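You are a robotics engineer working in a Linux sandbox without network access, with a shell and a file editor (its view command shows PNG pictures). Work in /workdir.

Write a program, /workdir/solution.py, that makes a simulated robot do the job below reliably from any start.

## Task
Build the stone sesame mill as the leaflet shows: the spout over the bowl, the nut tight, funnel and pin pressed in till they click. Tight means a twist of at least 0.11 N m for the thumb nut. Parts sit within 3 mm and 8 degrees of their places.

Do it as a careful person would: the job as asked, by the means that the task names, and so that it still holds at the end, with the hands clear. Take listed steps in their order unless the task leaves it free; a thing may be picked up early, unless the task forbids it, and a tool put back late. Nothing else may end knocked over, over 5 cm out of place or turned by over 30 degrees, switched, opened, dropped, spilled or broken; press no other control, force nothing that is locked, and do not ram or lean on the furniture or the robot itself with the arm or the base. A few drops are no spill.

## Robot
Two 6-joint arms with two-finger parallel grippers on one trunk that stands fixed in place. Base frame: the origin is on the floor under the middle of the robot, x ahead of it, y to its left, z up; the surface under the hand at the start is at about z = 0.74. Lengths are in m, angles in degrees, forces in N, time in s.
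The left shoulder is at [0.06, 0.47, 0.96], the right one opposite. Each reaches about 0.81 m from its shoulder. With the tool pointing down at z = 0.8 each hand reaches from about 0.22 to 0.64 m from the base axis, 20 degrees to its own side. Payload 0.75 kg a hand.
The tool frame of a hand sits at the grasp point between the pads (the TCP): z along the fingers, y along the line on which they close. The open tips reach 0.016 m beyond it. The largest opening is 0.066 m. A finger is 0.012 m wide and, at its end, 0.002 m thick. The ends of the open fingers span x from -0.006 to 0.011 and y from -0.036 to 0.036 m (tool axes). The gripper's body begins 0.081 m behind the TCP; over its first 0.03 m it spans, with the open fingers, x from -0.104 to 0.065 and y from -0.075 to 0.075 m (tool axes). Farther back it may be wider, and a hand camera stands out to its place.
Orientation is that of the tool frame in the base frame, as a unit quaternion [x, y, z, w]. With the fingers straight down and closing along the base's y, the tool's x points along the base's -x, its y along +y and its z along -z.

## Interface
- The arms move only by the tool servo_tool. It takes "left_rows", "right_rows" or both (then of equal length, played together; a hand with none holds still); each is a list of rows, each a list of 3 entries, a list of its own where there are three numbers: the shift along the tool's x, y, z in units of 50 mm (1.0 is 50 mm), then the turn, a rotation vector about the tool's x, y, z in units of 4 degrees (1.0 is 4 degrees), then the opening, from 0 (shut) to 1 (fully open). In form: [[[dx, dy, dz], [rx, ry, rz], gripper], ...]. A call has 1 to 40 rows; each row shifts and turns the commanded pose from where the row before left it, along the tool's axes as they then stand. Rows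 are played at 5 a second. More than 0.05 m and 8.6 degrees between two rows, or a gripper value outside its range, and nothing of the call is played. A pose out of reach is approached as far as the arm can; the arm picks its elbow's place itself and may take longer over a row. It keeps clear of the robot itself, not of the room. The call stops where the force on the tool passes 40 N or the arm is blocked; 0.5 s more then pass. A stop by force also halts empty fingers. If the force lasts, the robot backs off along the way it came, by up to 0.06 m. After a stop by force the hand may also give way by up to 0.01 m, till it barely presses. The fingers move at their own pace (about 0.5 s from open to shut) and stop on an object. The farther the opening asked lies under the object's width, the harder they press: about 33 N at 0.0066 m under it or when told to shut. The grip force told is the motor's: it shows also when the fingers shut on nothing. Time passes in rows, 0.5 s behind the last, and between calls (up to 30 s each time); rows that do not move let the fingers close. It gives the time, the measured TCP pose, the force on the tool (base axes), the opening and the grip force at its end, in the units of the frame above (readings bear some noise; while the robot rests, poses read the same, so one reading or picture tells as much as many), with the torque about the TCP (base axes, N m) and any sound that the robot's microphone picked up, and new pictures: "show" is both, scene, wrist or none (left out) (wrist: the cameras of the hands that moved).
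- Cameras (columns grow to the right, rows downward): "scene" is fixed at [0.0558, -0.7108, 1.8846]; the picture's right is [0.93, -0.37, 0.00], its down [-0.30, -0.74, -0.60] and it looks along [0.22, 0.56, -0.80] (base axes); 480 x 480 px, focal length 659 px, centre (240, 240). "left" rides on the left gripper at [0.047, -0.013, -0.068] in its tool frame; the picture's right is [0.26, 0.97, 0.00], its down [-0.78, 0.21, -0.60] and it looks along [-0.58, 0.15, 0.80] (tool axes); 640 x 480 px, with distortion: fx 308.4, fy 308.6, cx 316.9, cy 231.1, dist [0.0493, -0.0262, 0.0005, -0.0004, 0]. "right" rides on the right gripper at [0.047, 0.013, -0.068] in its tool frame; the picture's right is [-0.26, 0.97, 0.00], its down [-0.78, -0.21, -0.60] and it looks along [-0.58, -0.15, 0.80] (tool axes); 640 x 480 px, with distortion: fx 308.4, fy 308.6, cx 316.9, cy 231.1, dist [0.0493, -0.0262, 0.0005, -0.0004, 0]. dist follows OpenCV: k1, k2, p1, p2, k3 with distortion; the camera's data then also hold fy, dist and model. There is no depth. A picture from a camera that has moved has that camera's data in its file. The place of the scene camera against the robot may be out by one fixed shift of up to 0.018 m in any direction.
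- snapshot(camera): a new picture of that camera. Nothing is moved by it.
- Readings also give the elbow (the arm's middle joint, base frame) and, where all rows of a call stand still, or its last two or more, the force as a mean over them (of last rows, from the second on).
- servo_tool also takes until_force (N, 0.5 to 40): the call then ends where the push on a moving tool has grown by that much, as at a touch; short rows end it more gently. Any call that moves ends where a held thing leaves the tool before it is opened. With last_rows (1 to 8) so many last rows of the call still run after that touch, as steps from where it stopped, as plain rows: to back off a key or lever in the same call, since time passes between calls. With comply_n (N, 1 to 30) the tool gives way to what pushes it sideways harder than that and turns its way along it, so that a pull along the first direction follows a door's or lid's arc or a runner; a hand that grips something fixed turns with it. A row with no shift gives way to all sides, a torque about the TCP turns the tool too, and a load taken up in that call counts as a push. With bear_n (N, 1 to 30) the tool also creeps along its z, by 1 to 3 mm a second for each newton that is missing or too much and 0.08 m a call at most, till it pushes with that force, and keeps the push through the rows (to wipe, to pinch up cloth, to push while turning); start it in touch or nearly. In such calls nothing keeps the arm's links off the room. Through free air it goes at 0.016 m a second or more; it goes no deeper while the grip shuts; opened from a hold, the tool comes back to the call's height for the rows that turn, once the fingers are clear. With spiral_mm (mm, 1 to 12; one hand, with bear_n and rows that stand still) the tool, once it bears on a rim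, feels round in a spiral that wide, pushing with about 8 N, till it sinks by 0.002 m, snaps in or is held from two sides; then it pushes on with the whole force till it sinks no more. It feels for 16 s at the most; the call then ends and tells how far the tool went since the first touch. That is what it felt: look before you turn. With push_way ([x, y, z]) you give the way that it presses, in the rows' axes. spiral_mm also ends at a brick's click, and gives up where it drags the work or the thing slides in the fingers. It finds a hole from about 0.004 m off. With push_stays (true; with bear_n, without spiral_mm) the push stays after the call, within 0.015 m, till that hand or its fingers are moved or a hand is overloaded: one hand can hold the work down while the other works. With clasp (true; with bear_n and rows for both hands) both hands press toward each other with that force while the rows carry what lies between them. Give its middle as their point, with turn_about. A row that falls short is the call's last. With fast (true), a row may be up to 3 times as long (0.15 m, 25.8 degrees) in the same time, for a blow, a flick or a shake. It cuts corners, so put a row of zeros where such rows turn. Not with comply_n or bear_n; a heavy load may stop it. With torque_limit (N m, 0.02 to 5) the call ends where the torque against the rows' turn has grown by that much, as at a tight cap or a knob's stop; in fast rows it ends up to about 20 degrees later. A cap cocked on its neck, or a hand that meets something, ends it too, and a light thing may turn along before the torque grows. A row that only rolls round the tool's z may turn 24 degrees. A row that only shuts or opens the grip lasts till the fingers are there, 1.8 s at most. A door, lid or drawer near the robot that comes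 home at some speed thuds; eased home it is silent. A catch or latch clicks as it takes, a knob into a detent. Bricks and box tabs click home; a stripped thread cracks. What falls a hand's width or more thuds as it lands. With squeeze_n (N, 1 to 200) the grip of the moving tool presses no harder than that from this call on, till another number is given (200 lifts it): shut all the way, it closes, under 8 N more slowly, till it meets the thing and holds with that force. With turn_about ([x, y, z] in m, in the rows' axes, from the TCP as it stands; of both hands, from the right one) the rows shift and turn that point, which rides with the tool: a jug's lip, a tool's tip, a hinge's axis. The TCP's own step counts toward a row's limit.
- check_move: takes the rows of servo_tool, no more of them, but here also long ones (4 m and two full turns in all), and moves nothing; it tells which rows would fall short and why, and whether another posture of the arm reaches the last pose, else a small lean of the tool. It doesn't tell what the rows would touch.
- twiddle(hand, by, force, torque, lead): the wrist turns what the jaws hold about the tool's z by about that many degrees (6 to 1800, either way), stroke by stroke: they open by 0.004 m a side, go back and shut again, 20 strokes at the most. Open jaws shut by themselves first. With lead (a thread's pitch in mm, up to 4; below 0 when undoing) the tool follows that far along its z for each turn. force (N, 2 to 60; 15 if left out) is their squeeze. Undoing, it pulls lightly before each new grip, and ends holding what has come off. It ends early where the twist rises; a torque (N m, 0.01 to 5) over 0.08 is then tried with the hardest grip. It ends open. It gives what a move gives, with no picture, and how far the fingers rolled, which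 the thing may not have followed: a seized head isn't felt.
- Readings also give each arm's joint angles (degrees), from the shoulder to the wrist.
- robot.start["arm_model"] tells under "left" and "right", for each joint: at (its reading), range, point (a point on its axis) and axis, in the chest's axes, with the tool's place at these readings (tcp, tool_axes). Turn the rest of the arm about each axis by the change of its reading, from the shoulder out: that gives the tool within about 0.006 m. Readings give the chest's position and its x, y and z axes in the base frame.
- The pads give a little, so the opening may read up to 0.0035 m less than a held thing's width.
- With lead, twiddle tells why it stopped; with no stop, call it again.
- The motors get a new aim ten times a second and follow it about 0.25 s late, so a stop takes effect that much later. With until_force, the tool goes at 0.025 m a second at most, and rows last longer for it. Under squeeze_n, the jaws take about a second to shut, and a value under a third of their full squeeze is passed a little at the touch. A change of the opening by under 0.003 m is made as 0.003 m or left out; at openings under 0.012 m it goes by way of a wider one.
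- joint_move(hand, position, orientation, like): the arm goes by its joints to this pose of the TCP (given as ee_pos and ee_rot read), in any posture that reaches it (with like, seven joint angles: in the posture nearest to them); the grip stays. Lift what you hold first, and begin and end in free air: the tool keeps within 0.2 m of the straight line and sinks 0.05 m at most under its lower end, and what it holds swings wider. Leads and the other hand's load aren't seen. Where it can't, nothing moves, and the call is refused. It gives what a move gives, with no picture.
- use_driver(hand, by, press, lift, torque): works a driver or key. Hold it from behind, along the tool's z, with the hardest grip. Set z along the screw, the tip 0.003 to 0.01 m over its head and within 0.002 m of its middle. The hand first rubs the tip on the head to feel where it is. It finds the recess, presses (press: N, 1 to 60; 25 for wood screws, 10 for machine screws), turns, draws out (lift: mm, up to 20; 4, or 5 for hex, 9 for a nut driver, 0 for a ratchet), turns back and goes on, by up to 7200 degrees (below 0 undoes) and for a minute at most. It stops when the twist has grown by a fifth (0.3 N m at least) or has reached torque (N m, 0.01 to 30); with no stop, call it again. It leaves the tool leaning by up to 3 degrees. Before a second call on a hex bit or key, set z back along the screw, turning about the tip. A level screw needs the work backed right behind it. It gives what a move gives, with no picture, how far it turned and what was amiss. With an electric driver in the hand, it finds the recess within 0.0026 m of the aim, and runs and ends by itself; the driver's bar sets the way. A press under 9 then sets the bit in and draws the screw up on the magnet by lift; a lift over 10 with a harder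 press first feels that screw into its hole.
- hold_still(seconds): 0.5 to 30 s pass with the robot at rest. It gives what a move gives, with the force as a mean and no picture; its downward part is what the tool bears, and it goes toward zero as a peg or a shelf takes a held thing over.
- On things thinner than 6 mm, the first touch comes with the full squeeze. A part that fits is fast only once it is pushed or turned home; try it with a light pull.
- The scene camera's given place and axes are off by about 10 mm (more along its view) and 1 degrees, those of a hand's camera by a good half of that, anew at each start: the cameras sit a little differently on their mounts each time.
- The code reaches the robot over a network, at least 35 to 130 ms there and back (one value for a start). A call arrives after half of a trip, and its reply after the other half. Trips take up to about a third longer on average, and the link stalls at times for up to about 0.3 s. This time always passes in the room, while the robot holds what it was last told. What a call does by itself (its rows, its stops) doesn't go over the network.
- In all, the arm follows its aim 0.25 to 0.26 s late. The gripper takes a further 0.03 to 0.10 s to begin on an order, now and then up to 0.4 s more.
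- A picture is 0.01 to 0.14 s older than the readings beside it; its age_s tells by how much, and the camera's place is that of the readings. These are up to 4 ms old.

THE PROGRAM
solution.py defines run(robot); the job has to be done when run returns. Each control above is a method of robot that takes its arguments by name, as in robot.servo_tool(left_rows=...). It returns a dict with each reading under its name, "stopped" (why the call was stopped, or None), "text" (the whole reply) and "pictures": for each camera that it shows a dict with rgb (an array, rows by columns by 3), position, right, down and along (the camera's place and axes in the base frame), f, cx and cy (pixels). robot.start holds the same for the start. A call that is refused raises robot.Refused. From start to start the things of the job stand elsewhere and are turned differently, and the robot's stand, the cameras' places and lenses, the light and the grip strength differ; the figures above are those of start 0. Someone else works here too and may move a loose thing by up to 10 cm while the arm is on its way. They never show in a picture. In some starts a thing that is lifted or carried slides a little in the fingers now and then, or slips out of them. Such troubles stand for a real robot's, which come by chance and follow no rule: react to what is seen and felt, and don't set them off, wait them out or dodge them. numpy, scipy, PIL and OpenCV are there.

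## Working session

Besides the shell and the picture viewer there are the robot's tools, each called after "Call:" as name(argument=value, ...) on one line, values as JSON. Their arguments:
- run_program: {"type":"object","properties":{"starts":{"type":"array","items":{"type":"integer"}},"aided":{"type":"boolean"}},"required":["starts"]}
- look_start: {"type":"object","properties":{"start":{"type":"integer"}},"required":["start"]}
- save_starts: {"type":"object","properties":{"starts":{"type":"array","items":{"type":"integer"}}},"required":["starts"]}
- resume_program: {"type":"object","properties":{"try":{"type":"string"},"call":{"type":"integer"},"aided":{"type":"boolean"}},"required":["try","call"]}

Start 0 reads:
time: 0.0
left_ee_pos: [0.3712, 0.1913, 1.0193]
left_ee_rot: [0.002, 1.0, 0.005, -0.005]
left_force: [-1.0, 0.1, -0.6]
left_moment: [-0.01, -0.06, -0.02]
left_gripper_width: 0.0661
left_finger_force: 0.0
left_joint angles: [41.9, 12.2, 0.0, 81.9, 0.0, 86.8, 41.6]
left_elbow: [0.1509, 0.389, 1.241]
right_ee_pos: [0.3334, -0.1129, 0.9936]
right_ee_rot: [-0.002, 1.0, -0.007, -0.005]
right_force: [-0.1, -0.1, -0.4]
right_moment: [-0.08, 0.01, 0.01]
right_gripper_width: 0.0661
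right_finger_force: 0.1
right_joint angles: [52.5, 19.2, 0.0, 76.7, 0.1, 85.2, 52.3]
right_elbow: [0.1538, -0.3471, 1.2241]
chest position: [0.0001, -0.0, 0.9599]
chest axes: [[1.0, 0.0, 0.0], [0.0, 1.0, 0.0], [0.0, 0.0, 1.0]]
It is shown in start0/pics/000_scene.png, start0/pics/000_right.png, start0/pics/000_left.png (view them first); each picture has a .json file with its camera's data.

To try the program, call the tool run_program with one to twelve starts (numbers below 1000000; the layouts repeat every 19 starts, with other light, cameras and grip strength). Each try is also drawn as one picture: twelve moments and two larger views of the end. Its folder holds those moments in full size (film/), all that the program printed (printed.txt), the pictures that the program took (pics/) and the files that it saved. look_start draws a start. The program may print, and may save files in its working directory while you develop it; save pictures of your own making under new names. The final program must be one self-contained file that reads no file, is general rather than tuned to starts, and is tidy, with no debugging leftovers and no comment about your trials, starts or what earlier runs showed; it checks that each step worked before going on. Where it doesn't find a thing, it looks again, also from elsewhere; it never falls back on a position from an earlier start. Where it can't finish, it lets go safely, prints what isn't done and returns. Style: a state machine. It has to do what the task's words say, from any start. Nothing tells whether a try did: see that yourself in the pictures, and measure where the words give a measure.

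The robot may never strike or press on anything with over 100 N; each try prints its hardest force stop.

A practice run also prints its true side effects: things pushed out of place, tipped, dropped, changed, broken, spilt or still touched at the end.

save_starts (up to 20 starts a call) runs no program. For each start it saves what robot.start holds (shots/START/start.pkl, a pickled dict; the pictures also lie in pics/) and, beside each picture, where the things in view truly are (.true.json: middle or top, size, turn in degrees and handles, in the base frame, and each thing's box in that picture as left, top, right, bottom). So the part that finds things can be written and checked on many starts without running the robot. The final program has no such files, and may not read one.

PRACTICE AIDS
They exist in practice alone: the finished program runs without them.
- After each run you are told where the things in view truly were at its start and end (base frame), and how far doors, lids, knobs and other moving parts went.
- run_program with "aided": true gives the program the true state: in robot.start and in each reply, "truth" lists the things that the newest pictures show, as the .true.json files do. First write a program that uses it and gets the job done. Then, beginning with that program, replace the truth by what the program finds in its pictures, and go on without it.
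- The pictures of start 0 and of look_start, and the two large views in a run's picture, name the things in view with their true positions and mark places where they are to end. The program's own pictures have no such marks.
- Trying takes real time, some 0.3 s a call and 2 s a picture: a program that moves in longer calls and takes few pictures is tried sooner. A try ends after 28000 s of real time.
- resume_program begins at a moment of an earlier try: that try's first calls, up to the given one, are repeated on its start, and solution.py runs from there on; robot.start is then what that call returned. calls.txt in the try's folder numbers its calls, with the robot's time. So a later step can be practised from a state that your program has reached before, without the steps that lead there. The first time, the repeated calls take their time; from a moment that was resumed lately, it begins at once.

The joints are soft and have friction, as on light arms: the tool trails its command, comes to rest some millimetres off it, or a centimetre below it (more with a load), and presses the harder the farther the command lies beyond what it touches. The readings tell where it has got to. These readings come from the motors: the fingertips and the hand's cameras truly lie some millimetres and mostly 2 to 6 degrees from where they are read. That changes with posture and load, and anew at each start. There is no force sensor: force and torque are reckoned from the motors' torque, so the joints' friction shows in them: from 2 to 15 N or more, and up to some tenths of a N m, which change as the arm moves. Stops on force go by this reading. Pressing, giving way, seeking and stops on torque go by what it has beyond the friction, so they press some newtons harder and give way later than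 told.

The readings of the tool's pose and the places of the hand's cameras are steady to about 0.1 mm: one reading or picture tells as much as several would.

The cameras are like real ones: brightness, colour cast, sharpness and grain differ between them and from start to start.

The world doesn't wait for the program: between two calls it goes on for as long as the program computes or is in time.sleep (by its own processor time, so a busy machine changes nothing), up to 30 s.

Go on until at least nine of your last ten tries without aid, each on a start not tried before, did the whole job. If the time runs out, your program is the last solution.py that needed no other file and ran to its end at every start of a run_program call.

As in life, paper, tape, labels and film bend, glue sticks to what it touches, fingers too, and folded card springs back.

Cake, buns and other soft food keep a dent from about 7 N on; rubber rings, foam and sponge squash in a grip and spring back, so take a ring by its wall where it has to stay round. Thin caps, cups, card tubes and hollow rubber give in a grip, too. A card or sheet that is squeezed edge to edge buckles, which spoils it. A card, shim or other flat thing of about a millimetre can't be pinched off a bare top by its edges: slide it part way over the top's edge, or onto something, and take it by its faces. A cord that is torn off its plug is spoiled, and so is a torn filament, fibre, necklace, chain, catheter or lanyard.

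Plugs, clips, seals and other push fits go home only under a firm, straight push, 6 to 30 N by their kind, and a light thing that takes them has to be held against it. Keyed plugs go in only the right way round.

```bash
cd /workdir; ls -laR . | head -50; cat start0/pics/*.json; nproc; free -g; python3 -c "import cv2, numpy, scipy; print(cv2.__version__, numpy.__version__, scipy.__version__)"; pip list 2>/dev/null
```

```text
.:
total 16
drwxr-xr-x  4 agent agent 4096 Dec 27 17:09 .
drwxr-xr-x 22 root  root  4096 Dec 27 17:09 ..
drwxr-xr-x  2 agent agent 4096 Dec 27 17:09 pics
drwxr-xr-x  3 agent agent 4096 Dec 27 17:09 start0

./pics:
total 8
drwxr-xr-x 2 agent agent 4096 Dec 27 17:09 .
drwxr-xr-x 4 agent agent 4096 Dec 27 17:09 ..

./start0:
total 12
drwxr-xr-x 3 agent agent 4096 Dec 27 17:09 .
drwxr-xr-x 4 agent agent 4096 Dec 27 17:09 ..
drwxr-xr-x 2 agent agent 4096 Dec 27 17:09 pics

./start0/pics:
total 1148
drwxr-xr-x 2 agent agent   4096 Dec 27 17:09 .
drwxr-xr-x 3 agent agent   4096 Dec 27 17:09 ..
-rw-r--r-- 1 agent agent    275 Jan  1  1970 000_left.json
-rw-r--r-- 1 agent agent 394726 Jan  1  1970 000_left.png
-rw-r--r-- 1 agent agent    278 Jan  1  1970 000_right.json
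-rw-r--r-- 1 agent agent 384414 Jan  1  1970 000_right.png
-rw-r--r-- 1 agent agent    196 Jan  1  1970 000_scene.json
-rw-r--r-- 1 agent agent 371656 Jan  1  1970 000_scene.png
{"position": [0.3236, 0.1765, 1.0887], "right": [-0.2524, 0.9675, 0.0137], "down": [0.7823, 0.1957, 0.5913], "along": [0.5694, 0.16, -0.8063], "f": 308.4, "cx": 316.9, "cy": 231.1, "fy": 308.6, "dist": [0.0493, -0.0262, 0.0005, -0.0004, 0], "model": "radial", "age_s": 0.038}{"position": [0.2868, -0.0992, 1.061], "right": [0.253, 0.9674, -0.0142], "down": [0.7823, -0.1959, 0.5913], "along": [0.5692, -0.1607, -0.8063], "f": 308.4, "cx": 316.9, "cy": 231.1, "fy": 308.6, "dist": [0.0493, -0.0262, 0.0005, -0.0004, 0], "model": "radial", "age_s": 0.029}{"position": [0.0558, -0.7108, 1.8846], "right": [0.9271, -0.3747, 0.0], "down": [-0.3, -0.7422, -0.5993], "along": [0.2246, 0.5556, -0.8005], "f": 659.4, "cx": 240.0, "cy": 240.0, "age_s": 0.033}2
               total        used        free      shared  buff/cache   available
Mem:               3           0           3           0           0           3
Swap:              0           0           0
4.12.0 2.3.5 1.16.1
```

View /workdir/start0/pics/000_scene.png

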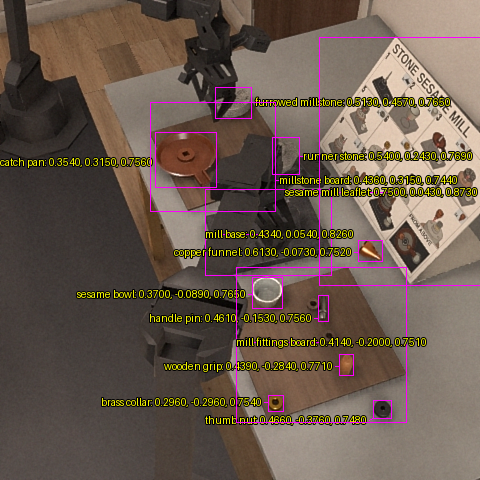

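View /workdir/start0/pics/000_right.png

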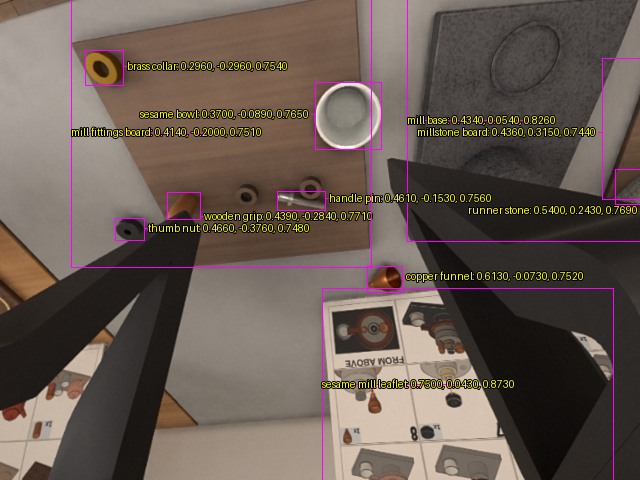

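View /workdir/start0/pics/000_left.png

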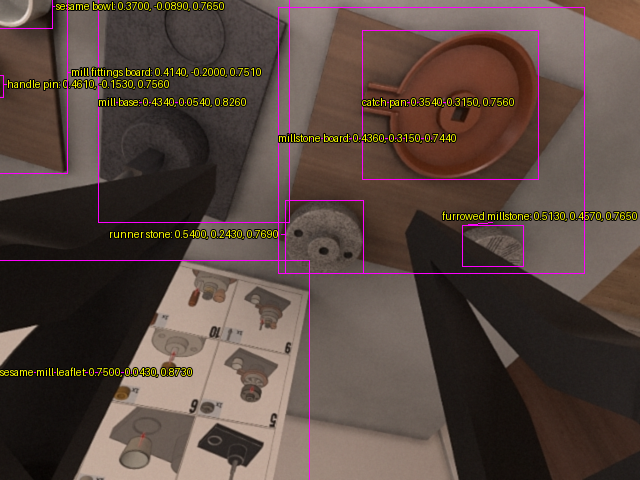

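Call:
save_starts(starts=[0,1,2,3,4,5,6,7,8,9,10,11,12,13,14,15,16,17,18])

```text
shots/0: start.pkl, pics/000_scene.true.json, pics/000_right.true.json, pics/000_left.true.json
shots/1: start.pkl, pics/000_scene.true.json, pics/000_right.true.json, pics/000_left.true.json
shots/2: start.pkl, pics/000_scene.true.json, pics/000_right.true.json, pics/000_left.true.json
shots/3: start.pkl, pics/000_scene.true.json, pics/000_right.true.json, pics/000_left.true.json
shots/4: start.pkl, pics/000_scene.true.json, pics/000_right.true.json, pics/000_left.true.json
shots/5: start.pkl, pics/000_scene.true.json, pics/000_right.true.json, pics/000_left.true.json
shots/6: start.pkl, pics/000_scene.true.json, pics/000_right.true.json, pics/000_left.true.json
shots/7: start.pkl, pics/000_scene.true.json, pics/000_right.true.json, pics/000_left.true.json
shots/8: start.pkl, pics/000_scene.true.json, pics/000_right.true.json, pics/000_left.true.json
shots/9: start.pkl, pics/000_scene.true.json, pics/000_right.true.json, pics/000_left.true.json
shots/10: start.pkl, pics/000_scene.true.json, pics/000_right.true.json, pics/000_left.true.json
shots/11: start.pkl, pics/000_scene.true.json, pics/000_right.true.json, pics/000_left.true.json
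shots/12: start.pkl, pics/000_scene.true.json, pics/000_right.true.json, pics/000_left.true.json
shots/13: start.pkl, pics/000_scene.true.json, pics/000_right.true.json, pics/000_left.true.json
shots/14: start.pkl, pics/000_scene.true.json, pics/000_right.true.json, pics/000_left.true.json
shots/15: start.pkl, pics/000_scene.true.json, pics/000_right.true.json, pics/000_left.true.json
shots/16: start.pkl, pics/000_scene.true.json, pics/000_right.true.json, pics/000_left.true.json
shots/17: start.pkl, pics/000_scene.true.json, pics/000_right.true.json, pics/000_left.true.json
shots/18: start.pkl, pics/000_scene.true.json, pics/000_right.true.json, pics/000_left.true.json
```

Call:
look_start(start=1)

```text
time: 0.0
left_ee_pos: [0.3481, 0.0502, 0.9639]
left_ee_rot: [0.003, 1.0, 0.005, -0.005]
left_force: [1.2, -1.7, -0.1]
left_moment: [0.02, -0.02, 0.0]
left_gripper_width: 0.066
left_finger_force: 0.0
left_joint angles: [55.5, 32.8, 0.0, 60.3, 0.2, 87.7, 55.1]
left_elbow: [0.18, 0.2949, 1.18]
right_ee_pos: [0.3438, -0.2367, 0.9956]
right_ee_rot: [-0.002, 1.0, -0.004, -0.005]
right_force: [-1.2, 0.6, 0.9]
right_moment: [-0.01, -0.04, -0.01]
right_gripper_width: 0.066
right_finger_force: 0.0
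right_joint angles: [39.4, 3.2, 0.0, 98.5, 0.0, 79.1, 39.1]
right_elbow: [0.1189, -0.4209, 1.256]
chest position: [0.0, 0.0, 0.96]
chest axes: [[1.0, 0.0004, 0.0], [-0.0004, 1.0, 0.0], [0.0, 0.0, 1.0]]
pictures: runs/002_start1/pics/000_scene.png, runs/002_start1/pics/000_right.png, runs/002_start1/pics/000_left.png
```

```bash
cd /workdir; ls -R shots/0 runs; cat shots/0/pics/000_scene.true.json; echo; python3 -c "
import pickle,pprint
s=pickle.load(open('shots/0/start.pkl','rb'))
for k,v in s.items():
    if k=='pictures':
        for c,p in v.items():
            print(c,{a:(b if a!='rgb' else b.shape) for a,b in p.items()})
    else: print(k, ':', v)
"
```

```text
runs:
002_start1

runs/002_start1:
pics

runs/002_start1/pics:
000_left.json
000_left.png
000_right.json
000_right.png
000_scene.json
000_scene.png

shots/0:
pics
start.pkl

shots/0/pics:
000_left.json
000_left.png
000_left.true.json
000_right.json
000_right.png
000_right.true.json
000_scene.json
000_scene.png
000_scene.true.json
{"time_s": 0.0, "things": [{"name": "mill base", "centre": [0.434, 0.054, 0.826], "size": [0.23, 0.15, 0.172], "yaw": 173.0, "tilt": 0, "foot_top_z": [0.74, 0.912], "box": [205, 189, 331, 275]}, {"name": "sesame bowl", "centre": [0.37, -0.089, 0.765], "size": [0.058, 0.058, 0.034], "yaw": 14.0, "tilt": 0, "foot_top_z": [0.748, 0.782], "box": [252, 277, 282, 308]}, {"name": "catch pan", "centre": [0.354, 0.315, 0.756], "size": [0.168, 0.14, 0.017], "yaw": -83.0, "tilt": 0, "foot_top_z": [0.748, 0.765], "box": [155, 132, 216, 187]}, {"name": "furrowed millstone", "centre": [0.513, 0.457, 0.765], "size": [0.099, 0.099, 0.036], "yaw": -128.0, "tilt": 8, "foot_top_z": [0.737, 0.792], "box": [215, 87, 251, 118]}, {"name": "runner stone", "centre": [0.54, 0.243, 0.769], "size": [0.1, 0.1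, 0.042], "yaw": 79.0, "tilt": 0, "foot_top_z": [0.748, 0.79], "box": [272, 137, 299, 174]}, {"name": "brass collar", "centre": [0.296, -0.296, 0.754], "size": [0.026, 0.025, 0.012], "yaw": 95.0, "tilt": 0, "foot_top_z": [0.748, 0.76], "box": [268, 395, 283, 411]}, {"name": "wooden grip", "centre": [0.439, -0.284, 0.771], "size": [0.022, 0.022, 0.046], "yaw": -93.0, "tilt": 0, "foot_top_z": [0.748, 0.794], "box": [339, 354, 353, 375]}, {"name": "thumb nut", "centre": [0.466, -0.376, 0.748], "size": [0.03, 0.03, 0.016], "yaw": 66.0, "tilt": 0, "foot_top_z": [0.74, 0.756], "box": [373, 400, 391, 418]}, {"name": "copper funnel", "centre": [0.613, -0.073, 0.752], "size": [0.034, 0.032, 0.044], "yaw": -142.0, "tilt": 71, "foot_top_z": [0.73, 0.775], "box": [358, 240, 382, 261]}, {"name": "handle pin", "centre": [0.461, -0.153, 0.756], "size": [0.018, 0.018, 0.056], "yaw": 61.0, "tilt": 96, "foot_top_z": [0.744, 0.768], "box": [318, 295, 328, 321]}, {"name": "mill fittings board", "centre": [0.414, -0.2, 0.751], "size": [0.25, 0.27, 0.022], "yaw": -93.0, "tilt": 0, "foot_top_z": [0.74, 0.762], "box": [236, 267, 406, 422]}, {"name": "millstone board", "centre": [0.436, 0.315, 0.744], "size": [0.26, 0.27, 0.008], "yaw": -89.0, "tilt": 0, "foot_top_z": [0.74, 0.748], "box": [150, 102, 275, 211]}, {"name": "sesame mill leaflet", "centre": [0.75, 0.043, 0.873], "size": [0.42, 0.193, 0.265], "yaw": -91.0, "tilt": 0, "foot_top_z": [0.74, 1.005], "box": [319, 37, 480, 285]}]}
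stopped : None
text : time: 0.0
left_ee_pos: [0.3712, 0.1913, 1.0193]
left_ee_rot: [0.002, 1.0, 0.005, -0.005]
left_force: [-1.0, 0.1, -0.6]
left_moment: [-0.01, -0.06, -0.02]
left_gripper_width: 0.0661
left_finger_force: 0.0
left_joint angles: [41.9, 12.2, 0.0, 81.9, 0.0, 86.8, 41.6]
left_elbow: [0.1509, 0.389, 1.241]
right_ee_pos: [0.3334, -0.1129, 0.9936]
right_ee_rot: [-0.002, 1.0, -0.007, -0.005]
right_force: [-0.1, -0.1, -0.4]
right_moment: [-0.08, 0.01, 0.01]
right_gripper_width: 0.0661
right_finger_force: 0.1
right_joint angles: [52.5, 19.2, 0.0, 76.7, 0.1, 85.2, 52.3]
right_elbow: [0.1538, -0.3471, 1.2241]
chest position: [0.0001, -0.0, 0.9599]
chest axes: [[1.0, 0.0, 0.0], [0.0, 1.0, 0.0], [0.0, 0.0, 1.0]]
time : 0.0
left_ee_pos : [0.3712, 0.1913, 1.0193]
left_ee_rot : [0.002, 1.0, 0.005, -0.005]
left_force : [-1.0, 0.1, -0.6]
left_moment : [-0.01, -0.06, -0.02]
left_gripper_width : 0.0661
left_finger_force : 0.0
left_joint angles : [41.9, 12.2, 0.0, 81.9, 0.0, 86.8, 41.6]
left_elbow : [0.1509, 0.389, 1.241]
right_ee_pos : [0.3334, -0.1129, 0.9936]
right_ee_rot : [-0.002, 1.0, -0.007, -0.005]
right_force : [-0.1, -0.1, -0.4]
right_moment : [-0.08, 0.01, 0.01]
right_gripper_width : 0.0661
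right_finger_force : 0.1
right_joint angles : [52.5, 19.2, 0.0, 76.7, 0.1, 85.2, 52.3]
right_elbow : [0.1538, -0.3471, 1.2241]
chest position : [0.0001, -0.0, 0.9599]
chest axes : [[1.0, 0.0, 0.0], [0.0, 1.0, 0.0], [0.0, 0.0, 1.0]]
scene {'position': array([ 0.0558, -0.7108,  1.8846]), 'right': array([ 0.9271, -0.3747,  0.    ]), 'down': array([-0.3   , -0.7422, -0.5993]), 'along': array([ 0.2246,  0.5556, -0.8005]), 'f': 659.4, 'cx': 240.0, 'cy': 240.0, 'age_s': 0.033, 'rgb': (480, 480, 3)}
right {'position': array([ 0.2868, -0.0992,  1.061 ]), 'right': array([ 0.253 ,  0.9674, -0.0142]), 'down': array([ 0.7823, -0.1959,  0.5913]), 'along': array([ 0.5692, -0.1607, -0.8063]), 'f': 308.4, 'cx': 316.9, 'cy': 231.1, 'fy': 308.6, 'dist': array([ 0.0493, -0.0262,  0.0005, -0.0004,  0.    ]), 'model': 'radial', 'age_s': 0.029, 'rgb': (480, 640, 3)}
left {'position': array([0.3236, 0.1765, 1.0887]), 'right': array([-0.2524,  0.9675,  0.0137]), 'down': array([0.7823, 0.1957, 0.5913]), 'along': array([ 0.5694,  0.16  , -0.8063]), 'f': 308.4, 'cx': 316.9, 'cy': 231.1, 'fy': 308.6, 'dist': array([ 0.0493, -0.0262,  0.0005, -0.0004,  0.    ]), 'model': 'radial', 'age_s': 0.038, 'rgb': (480, 640, 3)}
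arm_model : {'left': {'at': [41.86, 12.24, 0.0, 81.87, -0.01, 86.8, 41.65], 'range': [[-175.0, 175.0], [-104.0, 70.0], [0.0, 0.0], [2.0, 178.0], [-175.0, 175.0], [-105.0, 126.0], [-175.0, 175.0]], 'point': [[0.06, 0.47, -0.048], [0.06, 0.47, 0.0], [0.06, 0.47, 0.0], [0.1507, 0.3887, 0.2806], [0.2993, 0.2556, 0.2662], [0.3736, 0.1891, 0.2591], [0.3724, 0.1902, 0.1543]], 'axis': [[0.0, 0.0, -1.0], [0.6673, 0.7448, 0.0], [0.0, 0.0, 0.0], [0.6673, 0.7448, 0.0], [-0.7429, 0.6656, 0.0716], [0.6673, 0.7448, 0.0001], [0.0118, -0.0107, 0.9999]], 'slides': [False, False, False, False, False, False, False], 'tcp': [0.3713, 0.1912, 0.0594], 'tool_axes': [[-0.9999, 0.0028, 0.011], [0.0029, 0.9999, 0.0107], [-0.011, 0.0107, -0.9999]]}, 'right': {'at': [52.53, 19.18, 0.0, 76.67, 0.08, 85.17, 52.25], 'range': [[-175.0, 175.0], [-104.0, 70.0], [0.0, 0.0], [2.0, 178.0], [-175.0, 175.0], [-105.0, 126.0], [-175.0, 175.0]], 'point': [[0.06, -0.47, -0.048], [0.06, -0.47, 0.0], [0.06, -0.47, 0.0], [0.1542, -0.3471, 0.2638], [0.2752, -0.1892, 0.2434], [0.3357, -0.1103, 0.2332], [0.3345, -0.1116, 0.1285]], 'axis': [[0.0, 0.0, 1.0], [-0.7937, 0.6083, 0.0], [0.0, 0.0, 0.0], [-0.7937, 0.6083, 0.0], [0.6051, 0.7896, -0.1019], [-0.7936, 0.6084, 0.0013], [-0.0118, -0.0133, -0.9998]], 'slides': [False, False, False, False, False, False, False], 'tcp': [0.3334, -0.1129, 0.0335], 'tool_axes': [[-0.9999, -0.0039, 0.0111], [-0.0041, 0.9999, -0.0132], [-0.011, -0.0133, -0.9999]]}}
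```

```bash
cd /workdir; mkdir -p w; python3 -c "
from PIL import Image
import numpy as np
for name,rng in (('a',range(0,6)),('b',range(6,12)),('c',range(12,19))):
    W=Image.new('RGB',(480*4,480*2))
    for i,s in enumerate(rng):
        W.paste(Image.open(f'shots/{s}/pics/000_scene.png'),((i%4)*480,(i//4)*480))
    W.save(f'w/scenes_{name}.png')
"
```

```text
(no output)
```

View /workdir/w/scenes_a.png

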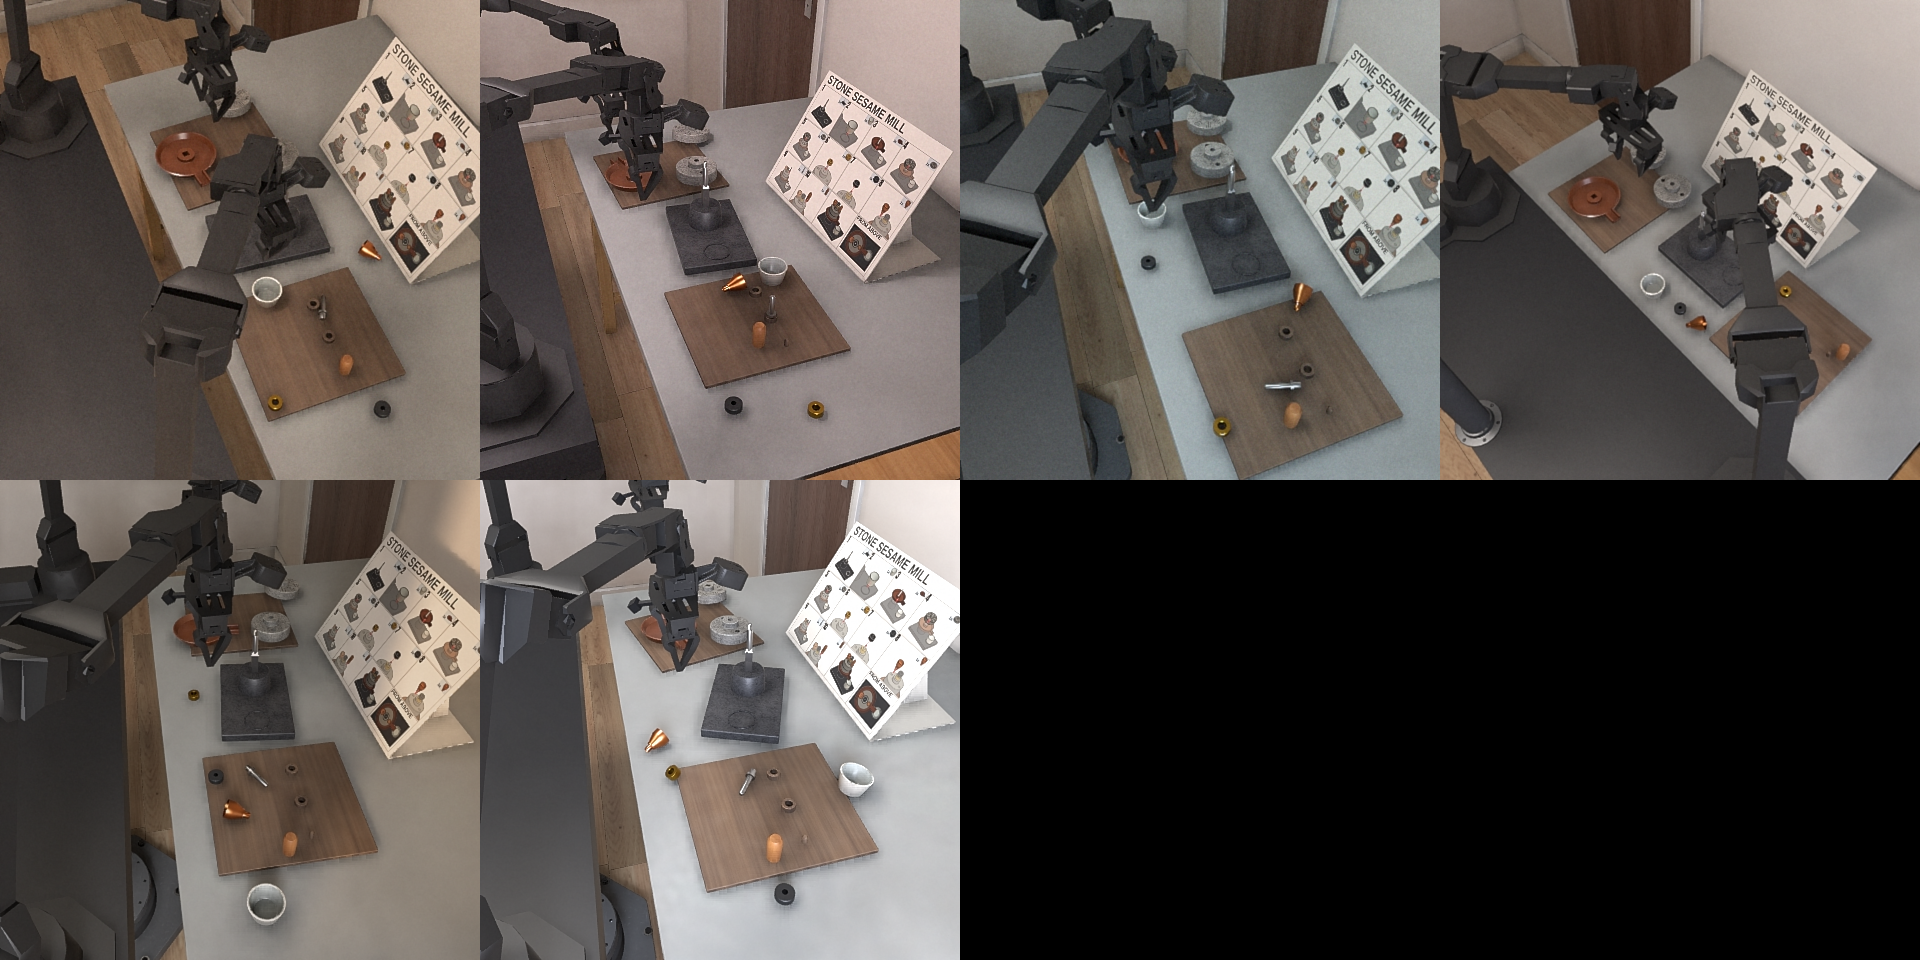

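```bash
cd /workdir; python3 -c "
import json,glob
from collections import defaultdict
D=defaultdict(dict)
for s in range(19):
    for f in glob.glob(f'shots/{s}/pics/*.true.json'):
        for t in json.load(open(f))['things']:
            D[t['name']][s]=t
for n in D:
    print(n)
    for s in sorted(D[n]):
        t=D[n][s]; print('  ',s,t['centre'],t['size'] if s<2 else '',t['yaw'],t['tilt'],t['foot_top_z'], {k:v for k,v in t.items() if k not in ('name','centre','size','yaw','tilt','foot_top_z','box')} or '')
"
```

```text
mill base
   0 [0.434, 0.054, 0.826] [0.23, 0.15, 0.172] 173.0 0 [0.74, 0.912] 
   1 [0.512, -0.094, 0.826] [0.23, 0.15, 0.172] -96.0 0 [0.74, 0.912] 
   2 [0.523, 0.019, 0.826]  -94.0 0 [0.74, 0.912] 
   3 [0.42, 0.008, 0.826]  -89.0 0 [0.74, 0.912] 
   4 [0.454, 0.062, 0.826]  -99.0 0 [0.74, 0.912] 
   5 [0.499, 0.062, 0.826]  -113.0 0 [0.74, 0.912] 
   6 [0.505, -0.018, 0.826]  -14.0 0 [0.74, 0.912] 
   7 [0.469, 0.069, 0.826]  -92.0 0 [0.74, 0.912] 
   8 [0.462, -0.03, 0.826]  167.0 0 [0.74, 0.912] 
   9 [0.453, 0.017, 0.826]  -83.0 0 [0.74, 0.912] 
   10 [0.404, 0.015, 0.826]  175.0 0 [0.74, 0.912] 
   11 [0.426, -0.008, 0.826]  -164.0 0 [0.74, 0.912] 
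   12 [0.477, 0.052, 0.826]  -89.0 0 [0.74, 0.912] 
   13 [0.498, 0.057, 0.826]  -86.0 0 [0.74, 0.912] 
   14 [0.441, 0.077, 0.826]  -168.0 0 [0.74, 0.912] 
   15 [0.496, -0.047, 0.826]  -89.0 0 [0.74, 0.912] 
   16 [0.456, 0.057, 0.826]  -91.0 0 [0.74, 0.912] 
   17 [0.449, 0.056, 0.826]  169.0 0 [0.74, 0.912] 
   18 [0.506, -0.049, 0.826]  -85.0 0 [0.74, 0.912] 
sesame bowl
   0 [0.37, -0.089, 0.765] [0.058, 0.058, 0.034] 14.0 0 [0.748, 0.782] 
   1 [0.583, -0.271, 0.765] [0.058, 0.058, 0.034] 120.0 0 [0.748, 0.782] 
   2 [0.388, 0.13, 0.757]  -83.0 0 [0.74, 0.774] 
   3 [0.26, 0.041, 0.757]  -34.0 0 [0.74, 0.774] 
   4 [0.372, -0.397, 0.757]  -169.0 0 [0.74, 0.774] 
   5 [0.607, -0.211, 0.761]  -47.0 13 [0.736, 0.787] 
   6 [0.504, -0.425, 0.757]  -180.0 0 [0.74, 0.774] 
   7 [0.363, -0.228, 0.765]  -82.0 0 [0.748, 0.782] 
   8 [0.346, -0.261, 0.765]  -137.0 0 [0.748, 0.782] 
   9 [0.292, -0.456, 0.757]  -136.0 0 [0.74, 0.774] 
   10 [0.318, 0.157, 0.757]  61.0 0 [0.74, 0.774] 
   11 [0.337, -0.176, 0.765]  47.0 0 [0.748, 0.782] 
   12 [0.324, 0.019, 0.757]  -104.0 0 [0.74, 0.774] 
   13 [0.385, -0.387, 0.757]  -101.0 0 [0.74, 0.774] 
   14 [0.326, -0.329, 0.765]  -43.0 0 [0.748, 0.782] 
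   15 [0.407, -0.534, 0.757]  -129.0 0 [0.74, 0.774] 
   16 [0.385, -0.414, 0.757]  -145.0 0 [0.74, 0.774] 
   17 [0.571, -0.169, 0.765]  -138.0 0 [0.748, 0.782] 
   18 [0.358, -0.041, 0.757]  140.0 0 [0.74, 0.774] 
catch pan
   0 [0.354, 0.315, 0.756] [0.168, 0.14, 0.017] -83.0 0 [0.748, 0.765] 
   1 [0.413, 0.204, 0.756] [0.168, 0.14, 0.017] 107.0 0 [0.748, 0.765] 
   2 [0.439, 0.331, 0.756]  -91.0 0 [0.748, 0.765] 
   3 [0.325, 0.344, 0.756]  -91.0 0 [0.748, 0.765] 
   4 [0.385, 0.338, 0.756]  -8.0 0 [0.748, 0.765] 
   5 [0.398, 0.376, 0.756]  -77.0 0 [0.748, 0.765] 
   6 [0.43, 0.387, 0.756]  174.0 0 [0.748, 0.765] 
   7 [0.365, 0.318, 0.756]  -88.0 0 [0.748, 0.765] 
   8 [0.376, 0.28, 0.756]  -82.0 0 [0.748, 0.765] 
   9 [0.347, 0.329, 0.756]  -93.0 0 [0.748, 0.765] 
   10 [0.326, 0.379, 0.756]  -82.0 0 [0.748, 0.765] 
   11 [0.393, 0.289, 0.756]  104.0 0 [0.748, 0.765] 
   12 [0.4, 0.365, 0.756]  -100.0 0 [0.748, 0.765] 
   13 [0.453, 0.376, 0.756]  -95.0 0 [0.748, 0.765] 
   14 [0.386, 0.355, 0.756]  -89.0 0 [0.748, 0.765] 
   15 [0.359, 0.211, 0.756]  102.0 0 [0.748, 0.765] 
   16 [0.399, 0.395, 0.756]  -94.0 0 [0.748, 0.765] 
   17 [0.352, 0.382, 0.756]  -93.0 0 [0.748, 0.765] 
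   18 [0.393, 0.271, 0.756]  -86.0 0 [0.748, 0.765] 
furrowed millstone
   0 [0.513, 0.457, 0.765] [0.099, 0.099, 0.036] -128.0 8 [0.737, 0.792] 
   1 [0.615, 0.358, 0.765] [0.099, 0.099, 0.036] -82.0 8 [0.737, 0.792] 
   2 [0.609, 0.409, 0.766]  -156.0 0 [0.748, 0.784] 
   3 [0.533, 0.381, 0.764]  -166.0 7 [0.739, 0.789] 
   4 [0.629, 0.502, 0.764]  23.0 8 [0.738, 0.79] 
   5 [0.535, 0.548, 0.764]  -127.0 7 [0.738, 0.79] 
   6 [0.629, 0.439, 0.763]  -84.0 6 [0.739, 0.787] 
   7 [0.562, 0.469, 0.766]  -177.0 0 [0.748, 0.784] 
   9 [0.542, 0.427, 0.766]  142.0 9 [0.737, 0.795] 
   10 [0.471, 0.5, 0.766]  122.0 0 [0.748, 0.784] 
   11 [0.579, 0.32, 0.766]  -100.0 0 [0.748, 0.784] 
   12 [0.586, 0.396, 0.766]  -45.0 0 [0.748, 0.784] 
   13 [0.644, 0.425, 0.766]  119.0 0 [0.748, 0.784] 
   14 [0.57, 0.417, 0.766]  -80.0 0 [0.748, 0.784] 
   15 [0.45, 0.43, 0.764]  127.0 7 [0.738, 0.79] 
   16 [0.571, 0.496, 0.766]  -54.0 0 [0.748, 0.784] 
   17 [0.59, 0.437, 0.765]  102.0 8 [0.739, 0.791] 
   18 [0.584, 0.382, 0.765]  -88.0 8 [0.74, 0.789] 
runner stone
   0 [0.54, 0.243, 0.769] [0.1, 0.1, 0.042] 79.0 0 [0.748, 0.79] 
   1 [0.566, 0.158, 0.769] [0.1, 0.1, 0.042] -86.0 0 [0.748, 0.79] 
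   2 [0.566, 0.256, 0.769]  -91.0 0 [0.748, 0.79] 
   3 [0.491, 0.231, 0.769]  93.0 0 [0.748, 0.79] 
   4 [0.549, 0.312, 0.769]  -92.0 0 [0.748, 0.79] 
   5 [0.54, 0.333, 0.769]  -77.0 0 [0.748, 0.79] 
   6 [0.61, 0.264, 0.769]  88.0 0 [0.748, 0.79] 
   7 [0.549, 0.3, 0.769]  -89.0 0 [0.748, 0.79] 
   8 [0.513, 0.226, 0.769]  -82.0 0 [0.748, 0.79] 
   9 [0.472, 0.249, 0.769]  -93.0 0 [0.748, 0.79] 
   10 [0.499, 0.311, 0.769]  -82.0 0 [0.748, 0.79] 
   11 [0.542, 0.199, 0.769]  -96.0 0 [0.748, 0.79] 
   12 [0.514, 0.271, 0.769]  -100.0 0 [0.748, 0.79] 
   13 [0.574, 0.291, 0.769]  -95.0 0 [0.748, 0.79] 
   14 [0.515, 0.284, 0.769]  -89.0 0 [0.748, 0.79] 
   15 [0.536, 0.283, 0.769]  -87.0 0 [0.748, 0.79] 
   16 [0.54, 0.299, 0.769]  -14.0 0 [0.748, 0.79] 
   17 [0.547, 0.305, 0.769]  87.0 0 [0.748, 0.79] 
   18 [0.556, 0.208, 0.769]  -1.0 0 [0.748, 0.79] 
brass collar
   0 [0.296, -0.296, 0.754] [0.026, 0.025, 0.012] 95.0 0 [0.748, 0.76] 
   1 [0.521, -0.591, 0.746] [0.026, 0.025, 0.012] -111.0 0 [0.74, 0.752] 
   2 [0.365, -0.326, 0.754]  -173.0 0 [0.748, 0.76] 
   3 [0.484, -0.178, 0.754]  14.0 0 [0.748, 0.76] 
   4 [0.324, 0.107, 0.746]  102.0 0 [0.74, 0.752] 
   5 [0.315, -0.103, 0.752]  95.0 32 [0.739, 0.764] 
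   6 [0.387, -0.438, 0.746]  104.0 0 [0.74, 0.752] 
   7 [0.53, -0.343, 0.752]  94.0 35 [0.74, 0.765] 
   8 [0.53, -0.257, 0.754]  71.0 0 [0.748, 0.76] 
   9 [0.35, -0.351, 0.754]  80.0 0 [0.748, 0.76] 
   10 [0.484, -0.232, 0.754]  -165.0 0 [0.748, 0.76] 
   11 [0.559, -0.18, 0.754]  95.0 0 [0.748, 0.76] 
   12 [0.358, -0.391, 0.746]  -106.0 0 [0.74, 0.752] 
   13 [0.544, -0.096, 0.754]  79.0 0 [0.748, 0.76] 
   14 [0.29, -0.14, 0.75]  51.0 23 [0.738, 0.763] 
   15 [0.326, -0.314, 0.754]  50.0 0 [0.748, 0.76] 
   16 [0.56, -0.348, 0.751]  174.0 25 [0.74, 0.762] 
   17 [0.56, -0.346, 0.752]  69.0 31 [0.738, 0.765] 
   18 [0.349, -0.517, 0.746]  124.0 0 [0.74, 0.752] 
wooden grip
   0 [0.439, -0.284, 0.771] [0.022, 0.022, 0.046] -93.0 0 [0.748, 0.794] 
   1 [0.489, -0.429, 0.771] [0.022, 0.022, 0.046] 10.0 0 [0.748, 0.794] 
   2 [0.465, -0.35, 0.771]  -155.0 0 [0.748, 0.794] 
   3 [0.454, -0.367, 0.771]  6.0 0 [0.748, 0.794] 
   4 [0.432, -0.309, 0.771]  -22.0 0 [0.748, 0.794] 
   5 [0.43, -0.311, 0.771]  -170.0 0 [0.748, 0.794] 
   6 [0.472, -0.349, 0.771]  24.0 0 [0.748, 0.794] 
   7 [0.507, -0.296, 0.771]  -89.0 0 [0.748, 0.794] 
   8 [0.507, -0.384, 0.771]  80.0 0 [0.748, 0.794] 
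   9 [0.399, -0.327, 0.771]  13.0 0 [0.748, 0.794] 
   10 [0.39, -0.293, 0.771]  26.0 0 [0.748, 0.794] 
   11 [0.485, -0.347, 0.771]  -90.0 0 [0.748, 0.794] 
   12 [0.456, -0.288, 0.771]  35.0 0 [0.748, 0.794] 
   13 [0.494, -0.294, 0.771]  -158.0 0 [0.748, 0.794] 
   14 [0.487, -0.292, 0.771]  35.0 0 [0.748, 0.794] 
   15 [0.424, -0.395, 0.771]  -164.0 0 [0.748, 0.794] 
   16 [0.485, -0.297, 0.771]  -90.0 0 [0.748, 0.794] 
   17 [0.466, -0.308, 0.771]  126.0 0 [0.748, 0.794] 
   18 [0.485, -0.397, 0.771]  -90.0 0 [0.748, 0.794] 
thumb nut
   0 [0.466, -0.376, 0.748] [0.03, 0.03, 0.016] 66.0 0 [0.74, 0.756] 
   1 [0.399, -0.543, 0.748] [0.03, 0.03, 0.016] 174.0 0 [0.74, 0.756] 
   2 [0.348, 0.015, 0.748]  -62.0 0 [0.74, 0.756] 
   3 [0.272, -0.042, 0.748]  12.0 0 [0.74, 0.756] 
   4 [0.336, -0.139, 0.756]  -48.0 0 [0.748, 0.764] 
   5 [0.425, -0.374, 0.748]  68.0 0 [0.74, 0.756] 
   6 [0.348, -0.305, 0.748]  76.0 0 [0.74, 0.756] 
   7 [0.398, -0.348, 0.753]  5.0 49 [0.736, 0.771] 
   8 [0.38, -0.353, 0.756]  -74.0 0 [0.748, 0.764] 
   9 [0.296, -0.355, 0.756]  123.0 0 [0.748, 0.764] 
   10 [0.277, -0.355, 0.751]  -108.0 32 [0.734, 0.768] 
   11 [0.337, -0.306, 0.756]  6.0 0 [0.748, 0.764] 
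   12 [0.299, -0.094, 0.748]  -122.0 0 [0.74, 0.756] 
   13 [0.478, -0.405, 0.748]  147.0 0 [0.74, 0.756] 
   14 [0.431, -0.13, 0.756]  -155.0 0 [0.748, 0.764] 
   15 [0.561, -0.197, 0.756]  -101.0 0 [0.748, 0.764] 
   16 [0.612, -0.04, 0.748]  -116.0 0 [0.74, 0.756] 
   17 [0.325, -0.38, 0.748]  171.0 0 [0.74, 0.756] 
   18 [0.505, -0.223, 0.756]  -157.0 0 [0.748, 0.764] 
copper funnel
   0 [0.613, -0.073, 0.752] [0.034, 0.032, 0.044] -142.0 71 [0.73, 0.775] 
   1 [0.499, -0.276, 0.76] [0.034, 0.032, 0.044] 89.0 71 [0.738, 0.783] 
   2 [0.577, -0.159, 0.76]  136.0 71 [0.736, 0.784] 
   3 [0.27, -0.095, 0.752]  47.0 71 [0.73, 0.775] 
   4 [0.361, -0.225, 0.76]  -111.0 71 [0.737, 0.783] 
   5 [0.296, -0.018, 0.752]  118.0 71 [0.73, 0.775] 
   6 [0.613, -0.193, 0.76]  105.0 71 [0.738, 0.783] 
   7 [0.483, -0.379, 0.752]  119.0 70 [0.723, 0.782] 
   8 [0.344, -0.424, 0.76]  -30.0 71 [0.737, 0.784] 
   9 [0.517, -0.158, 0.76]  -93.0 71 [0.738, 0.783] 
   10 [0.491, -0.312, 0.76]  53.0 71 [0.737, 0.783] 
   11 [0.559, -0.376, 0.76]  131.0 71 [0.737, 0.783] 
   12 [0.607, -0.231, 0.756]  -96.0 57 [0.729, 0.783] 
   13 [0.426, -0.238, 0.76]  -156.0 71 [0.738, 0.783] 
   14 [0.468, -0.408, 0.752]  -46.0 71 [0.725, 0.779] 
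   15 [0.573, -0.369, 0.76]  -87.0 71 [0.738, 0.783] 
   16 [0.625, 0.031, 0.752]  -107.0 71 [0.73, 0.775] 
   17 [0.5, -0.401, 0.752]  -158.0 71 [0.73, 0.775] 
   18 [0.529, -0.476, 0.752]  -87.0 71 [0.73, 0.775] 
handle pin
   0 [0.461, -0.153, 0.756] [0.018, 0.018, 0.056] 61.0 96 [0.744, 0.768] 
   1 [0.535, -0.377, 0.776] [0.018, 0.018, 0.056] -90.0 0 [0.748, 0.804] 
   2 [0.477, -0.297, 0.756]  -136.0 96 [0.742, 0.769] 
   3 [0.379, -0.287, 0.756]  -44.0 96 [0.744, 0.768] 
   4 [0.411, -0.151, 0.756]  -120.0 96 [0.742, 0.769] 
   5 [0.434, -0.162, 0.756]  -130.0 96 [0.744, 0.768] 
   6 [0.465, -0.262, 0.756]  50.0 96 [0.744, 0.768] 
   7 [0.47, -0.198, 0.756]  73.0 96 [0.742, 0.769] 
   8 [0.46, -0.366, 0.756]  11.0 96 [0.742, 0.769] 
   9 [0.389, -0.247, 0.756]  90.0 96 [0.744, 0.768] 
   10 [0.367, -0.256, 0.756]  -4.0 96 [0.742, 0.769] 
   11 [0.418, -0.224, 0.756]  172.0 96 [0.742, 0.769] 
   12 [0.418, -0.154, 0.756]  119.0 96 [0.742, 0.769] 
   13 [0.494, -0.181, 0.756]  -57.0 96 [0.744, 0.768] 
   14 [0.463, -0.191, 0.756]  53.0 96 [0.742, 0.769] 
   15 [0.473, -0.357, 0.756]  -152.0 96 [0.744, 0.768] 
   16 [0.42, -0.27, 0.756]  117.0 96 [0.744, 0.768] 
   17 [0.457, -0.21, 0.756]  -78.0 96 [0.744, 0.768] 
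   18 [0.491, -0.354, 0.756]  -169.0 96 [0.744, 0.768] 
mill fittings board
   0 [0.414, -0.2, 0.751] [0.25, 0.27, 0.022] -93.0 0 [0.74, 0.762] 
   1 [0.505, -0.365, 0.751] [0.25, 0.27, 0.022] -90.0 0 [0.74, 0.762] 
   2 [0.496, -0.274, 0.751]  -89.0 0 [0.74, 0.762] 
   3 [0.405, -0.265, 0.751]  -90.0 0 [0.74, 0.762] 
   4 [0.449, -0.208, 0.751]  -92.0 0 [0.74, 0.762] 
   5 [0.455, -0.215, 0.751]  -90.0 0 [0.74, 0.762] 
   6 [0.505, -0.265, 0.751]  -90.0 0 [0.74, 0.762] 
   7 [0.476, -0.215, 0.751]  -89.0 0 [0.74, 0.762] 
   8 [0.456, -0.319, 0.751]  -83.0 0 [0.74, 0.762] 
   9 [0.405, -0.265, 0.751]  -90.0 0 [0.74, 0.762] 
   10 [0.394, -0.217, 0.751]  -89.0 0 [0.74, 0.762] 
   11 [0.455, -0.265, 0.751]  -90.0 0 [0.74, 0.762] 
   12 [0.455, -0.215, 0.751]  -90.0 0 [0.74, 0.762] 
   13 [0.505, -0.215, 0.751]  -90.0 0 [0.74, 0.762] 
   14 [0.437, -0.222, 0.751]  -88.0 0 [0.74, 0.762] 
   15 [0.455, -0.315, 0.751]  -90.0 0 [0.74, 0.762] 
   16 [0.455, -0.215, 0.751]  -90.0 0 [0.74, 0.762] 
   17 [0.455, -0.215, 0.751]  -90.0 0 [0.74, 0.762] 
   18 [0.455, -0.315, 0.751]  -90.0 0 [0.74, 0.762] 
millstone board
   0 [0.436, 0.315, 0.744] [0.26, 0.27, 0.008] -89.0 0 [0.74, 0.748] 
   1 [0.486, 0.214, 0.744] [0.26, 0.27, 0.008] -86.0 0 [0.74, 0.748] 
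   2 [0.491, 0.319, 0.744]  -91.0 0 [0.74, 0.748] 
   3 [0.376, 0.332, 0.744]  -91.0 0 [0.74, 0.748] 
   4 [0.476, 0.377, 0.744]  -92.0 0 [0.74, 0.748] 
   5 [0.452, 0.377, 0.744]  -77.0 0 [0.74, 0.748] 
   6 [0.513, 0.286, 0.744]  -91.0 0 [0.74, 0.748] 
   7 [0.472, 0.36, 0.744]  -89.0 0 [0.74, 0.748] 
   8 [0.429, 0.277, 0.744]  -82.0 0 [0.74, 0.748] 
   9 [0.399, 0.315, 0.744]  -93.0 0 [0.74, 0.748] 
   10 [0.414, 0.362, 0.744]  -82.0 0 [0.74, 0.748] 
   11 [0.473, 0.269, 0.744]  -96.0 0 [0.74, 0.748] 
   12 [0.45, 0.345, 0.744]  -100.0 0 [0.74, 0.748] 
   13 [0.504, 0.36, 0.744]  -95.0 0 [0.74, 0.748] 
   14 [0.438, 0.345, 0.744]  -89.0 0 [0.74, 0.748] 
   15 [0.434, 0.278, 0.744]  -85.0 0 [0.74, 0.748] 
   16 [0.45, 0.38, 0.744]  -94.0 0 [0.74, 0.748] 
   17 [0.447, 0.384, 0.744]  -89.0 0 [0.74, 0.748] 
   18 [0.446, 0.263, 0.744]  -86.0 0 [0.74, 0.748] 
sesame mill leaflet
   0 [0.75, 0.043, 0.873] [0.42, 0.193, 0.265] -91.0 0 [0.74, 1.005] 
   3 [0.693, 0.034, 0.873]  -96.0 0 [0.74, 1.005] 
   10 [0.72, 0.024, 0.873]  -87.0 0 [0.74, 1.005] 
   12 [0.746, 0.062, 0.873]  -83.0 0 [0.74, 1.005] 
   14 [0.759, 0.013, 0.873]  -100.0 0 [0.74, 1.005] 
   16 [0.765, 0.018, 0.873]  -90.0 0 [0.74, 1.005] 
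```

```bash
cd /workdir; cat > w/lib0.py <<'EOF'
import numpy as np, cv2, pickle, json
from scipy.spatial.transform import Rotation as Rot
np.set_printoptions(precision=4, suppress=True, linewidth=160)
DOWN = np.array([[-1.,0,0],[0,1,0],[0,0,-1]])
def unit(v):
    v=np.asarray(v,float); return v/np.linalg.norm(v)
def rotm(axis,deg):
    return Rot.from_rotvec(unit(axis)*np.radians(deg)).as_matrix()
def Rz(d): return rotm([0,0,1],d)
def Ry(d): return rotm([0,1,0],d)
def Rx(d): return rotm([1,0,0],d)
class Arm:
    def __init__(s,robot,name):
        s.r=robot; s.n=name; s.take(robot.start); s.cp=s.p.copy(); s.cR=s.R.copy(); s.g=1.0
    def take(s,rep):
        s.rep=rep
        s.p=np.array(rep[s.n+'_ee_pos']); s.R=Rot.from_quat(rep[s.n+'_ee_rot']).as_matrix()
        s.f=np.array(rep[s.n+'_force']); s.w=rep[s.n+'_gripper_width']
    def rows(s,p,R,g=None,step=0.04,ang=7.0,n=None):
        g=s.g if g is None else g
        rv=Rot.from_matrix(s.cR.T@R).as_rotvec()
        n=n or max(1,int(np.ceil(np.linalg.norm(p-s.cp)/step)),int(np.ceil(np.degrees(np.linalg.norm(rv))/ang)))
        d=(p-s.cp)/n; out=[]; Rc=s.cR
        for i in range(n):
            out.append([(Rc.T@d/0.05).tolist(),(np.degrees(rv)/n/4).tolist(),g])
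            Rc=Rc@Rot.from_rotvec(rv/n).as_matrix()
        return out
    def go(s,p=None,R=None,g=None,step=0.04,ang=7.0,n=None,tail=0,**kw):
        p=s.cp if p is None else np.array(p,float); R=s.cR if R is None else R
        rows=s.rows(p,R,g,step,ang,n)
        if g is not None: s.g=g
        rows+= [[[0,0,0],[0,0,0],s.g]]*tail
        for i in range(0,len(rows),40):
            rep=s.r.servo_tool(**{s.n+'_rows':rows[i:i+40]},**kw)
        s.take(rep); s.cp=p; s.cR=R
        e=Rot.from_matrix(s.R@R.T).as_rotvec()
        print(s.n,'t',rep['time'],'cmd',p,'err',(s.p-p)*1000,'rot',np.degrees(e),'f',s.f,'w',s.w,'stop',rep['stopped'])
        return rep
    def snap(s):
        return s.r.snapshot(camera=s.n)
CAMT={'left':(np.array([0.047,-0.013,-0.068]),np.array([[0.26,0.97,0],[-0.78,0.21,-0.6],[-0.58,0.15,0.8]]).T),
      'right':(np.array([0.047,0.013,-0.068]),np.array([[-0.26,0.97,0],[-0.78,-0.21,-0.6],[-0.58,-0.15,0.8]]).T)}
EOF
cat > w/mk.sh <<'EOF'
#!/bin/bash
cat "$@" > /workdir/solution.py
EOF
chmod +x w/mk.sh
cat > w/e1.py <<'EOF'
def run(robot):
    L=Arm(robot,'left'); R=Arm(robot,'right')
    print(dir(robot))
    rep=L.go([0.33,0.35,1.02],DOWN)
    print(rep['text'])
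    print(rep.keys())
    for z,x in ((1.02,0.64),(0.96,0.60),(0.90,0.57)):
        for y in (-0.10,0.0,0.10,0.19) if z!=0.96 else (0.19,0.10,0.0,-0.10):
            R.go([x,y,z+0.02],Ry(-35)@DOWN,tail=2)
            rep=R.snap()
    print(rep['text'])
    R.go([0.4,-0.1,1.05],DOWN)
EOF
w/mk.sh w/lib0.py w/e1.py
```

```text
(no output)
```

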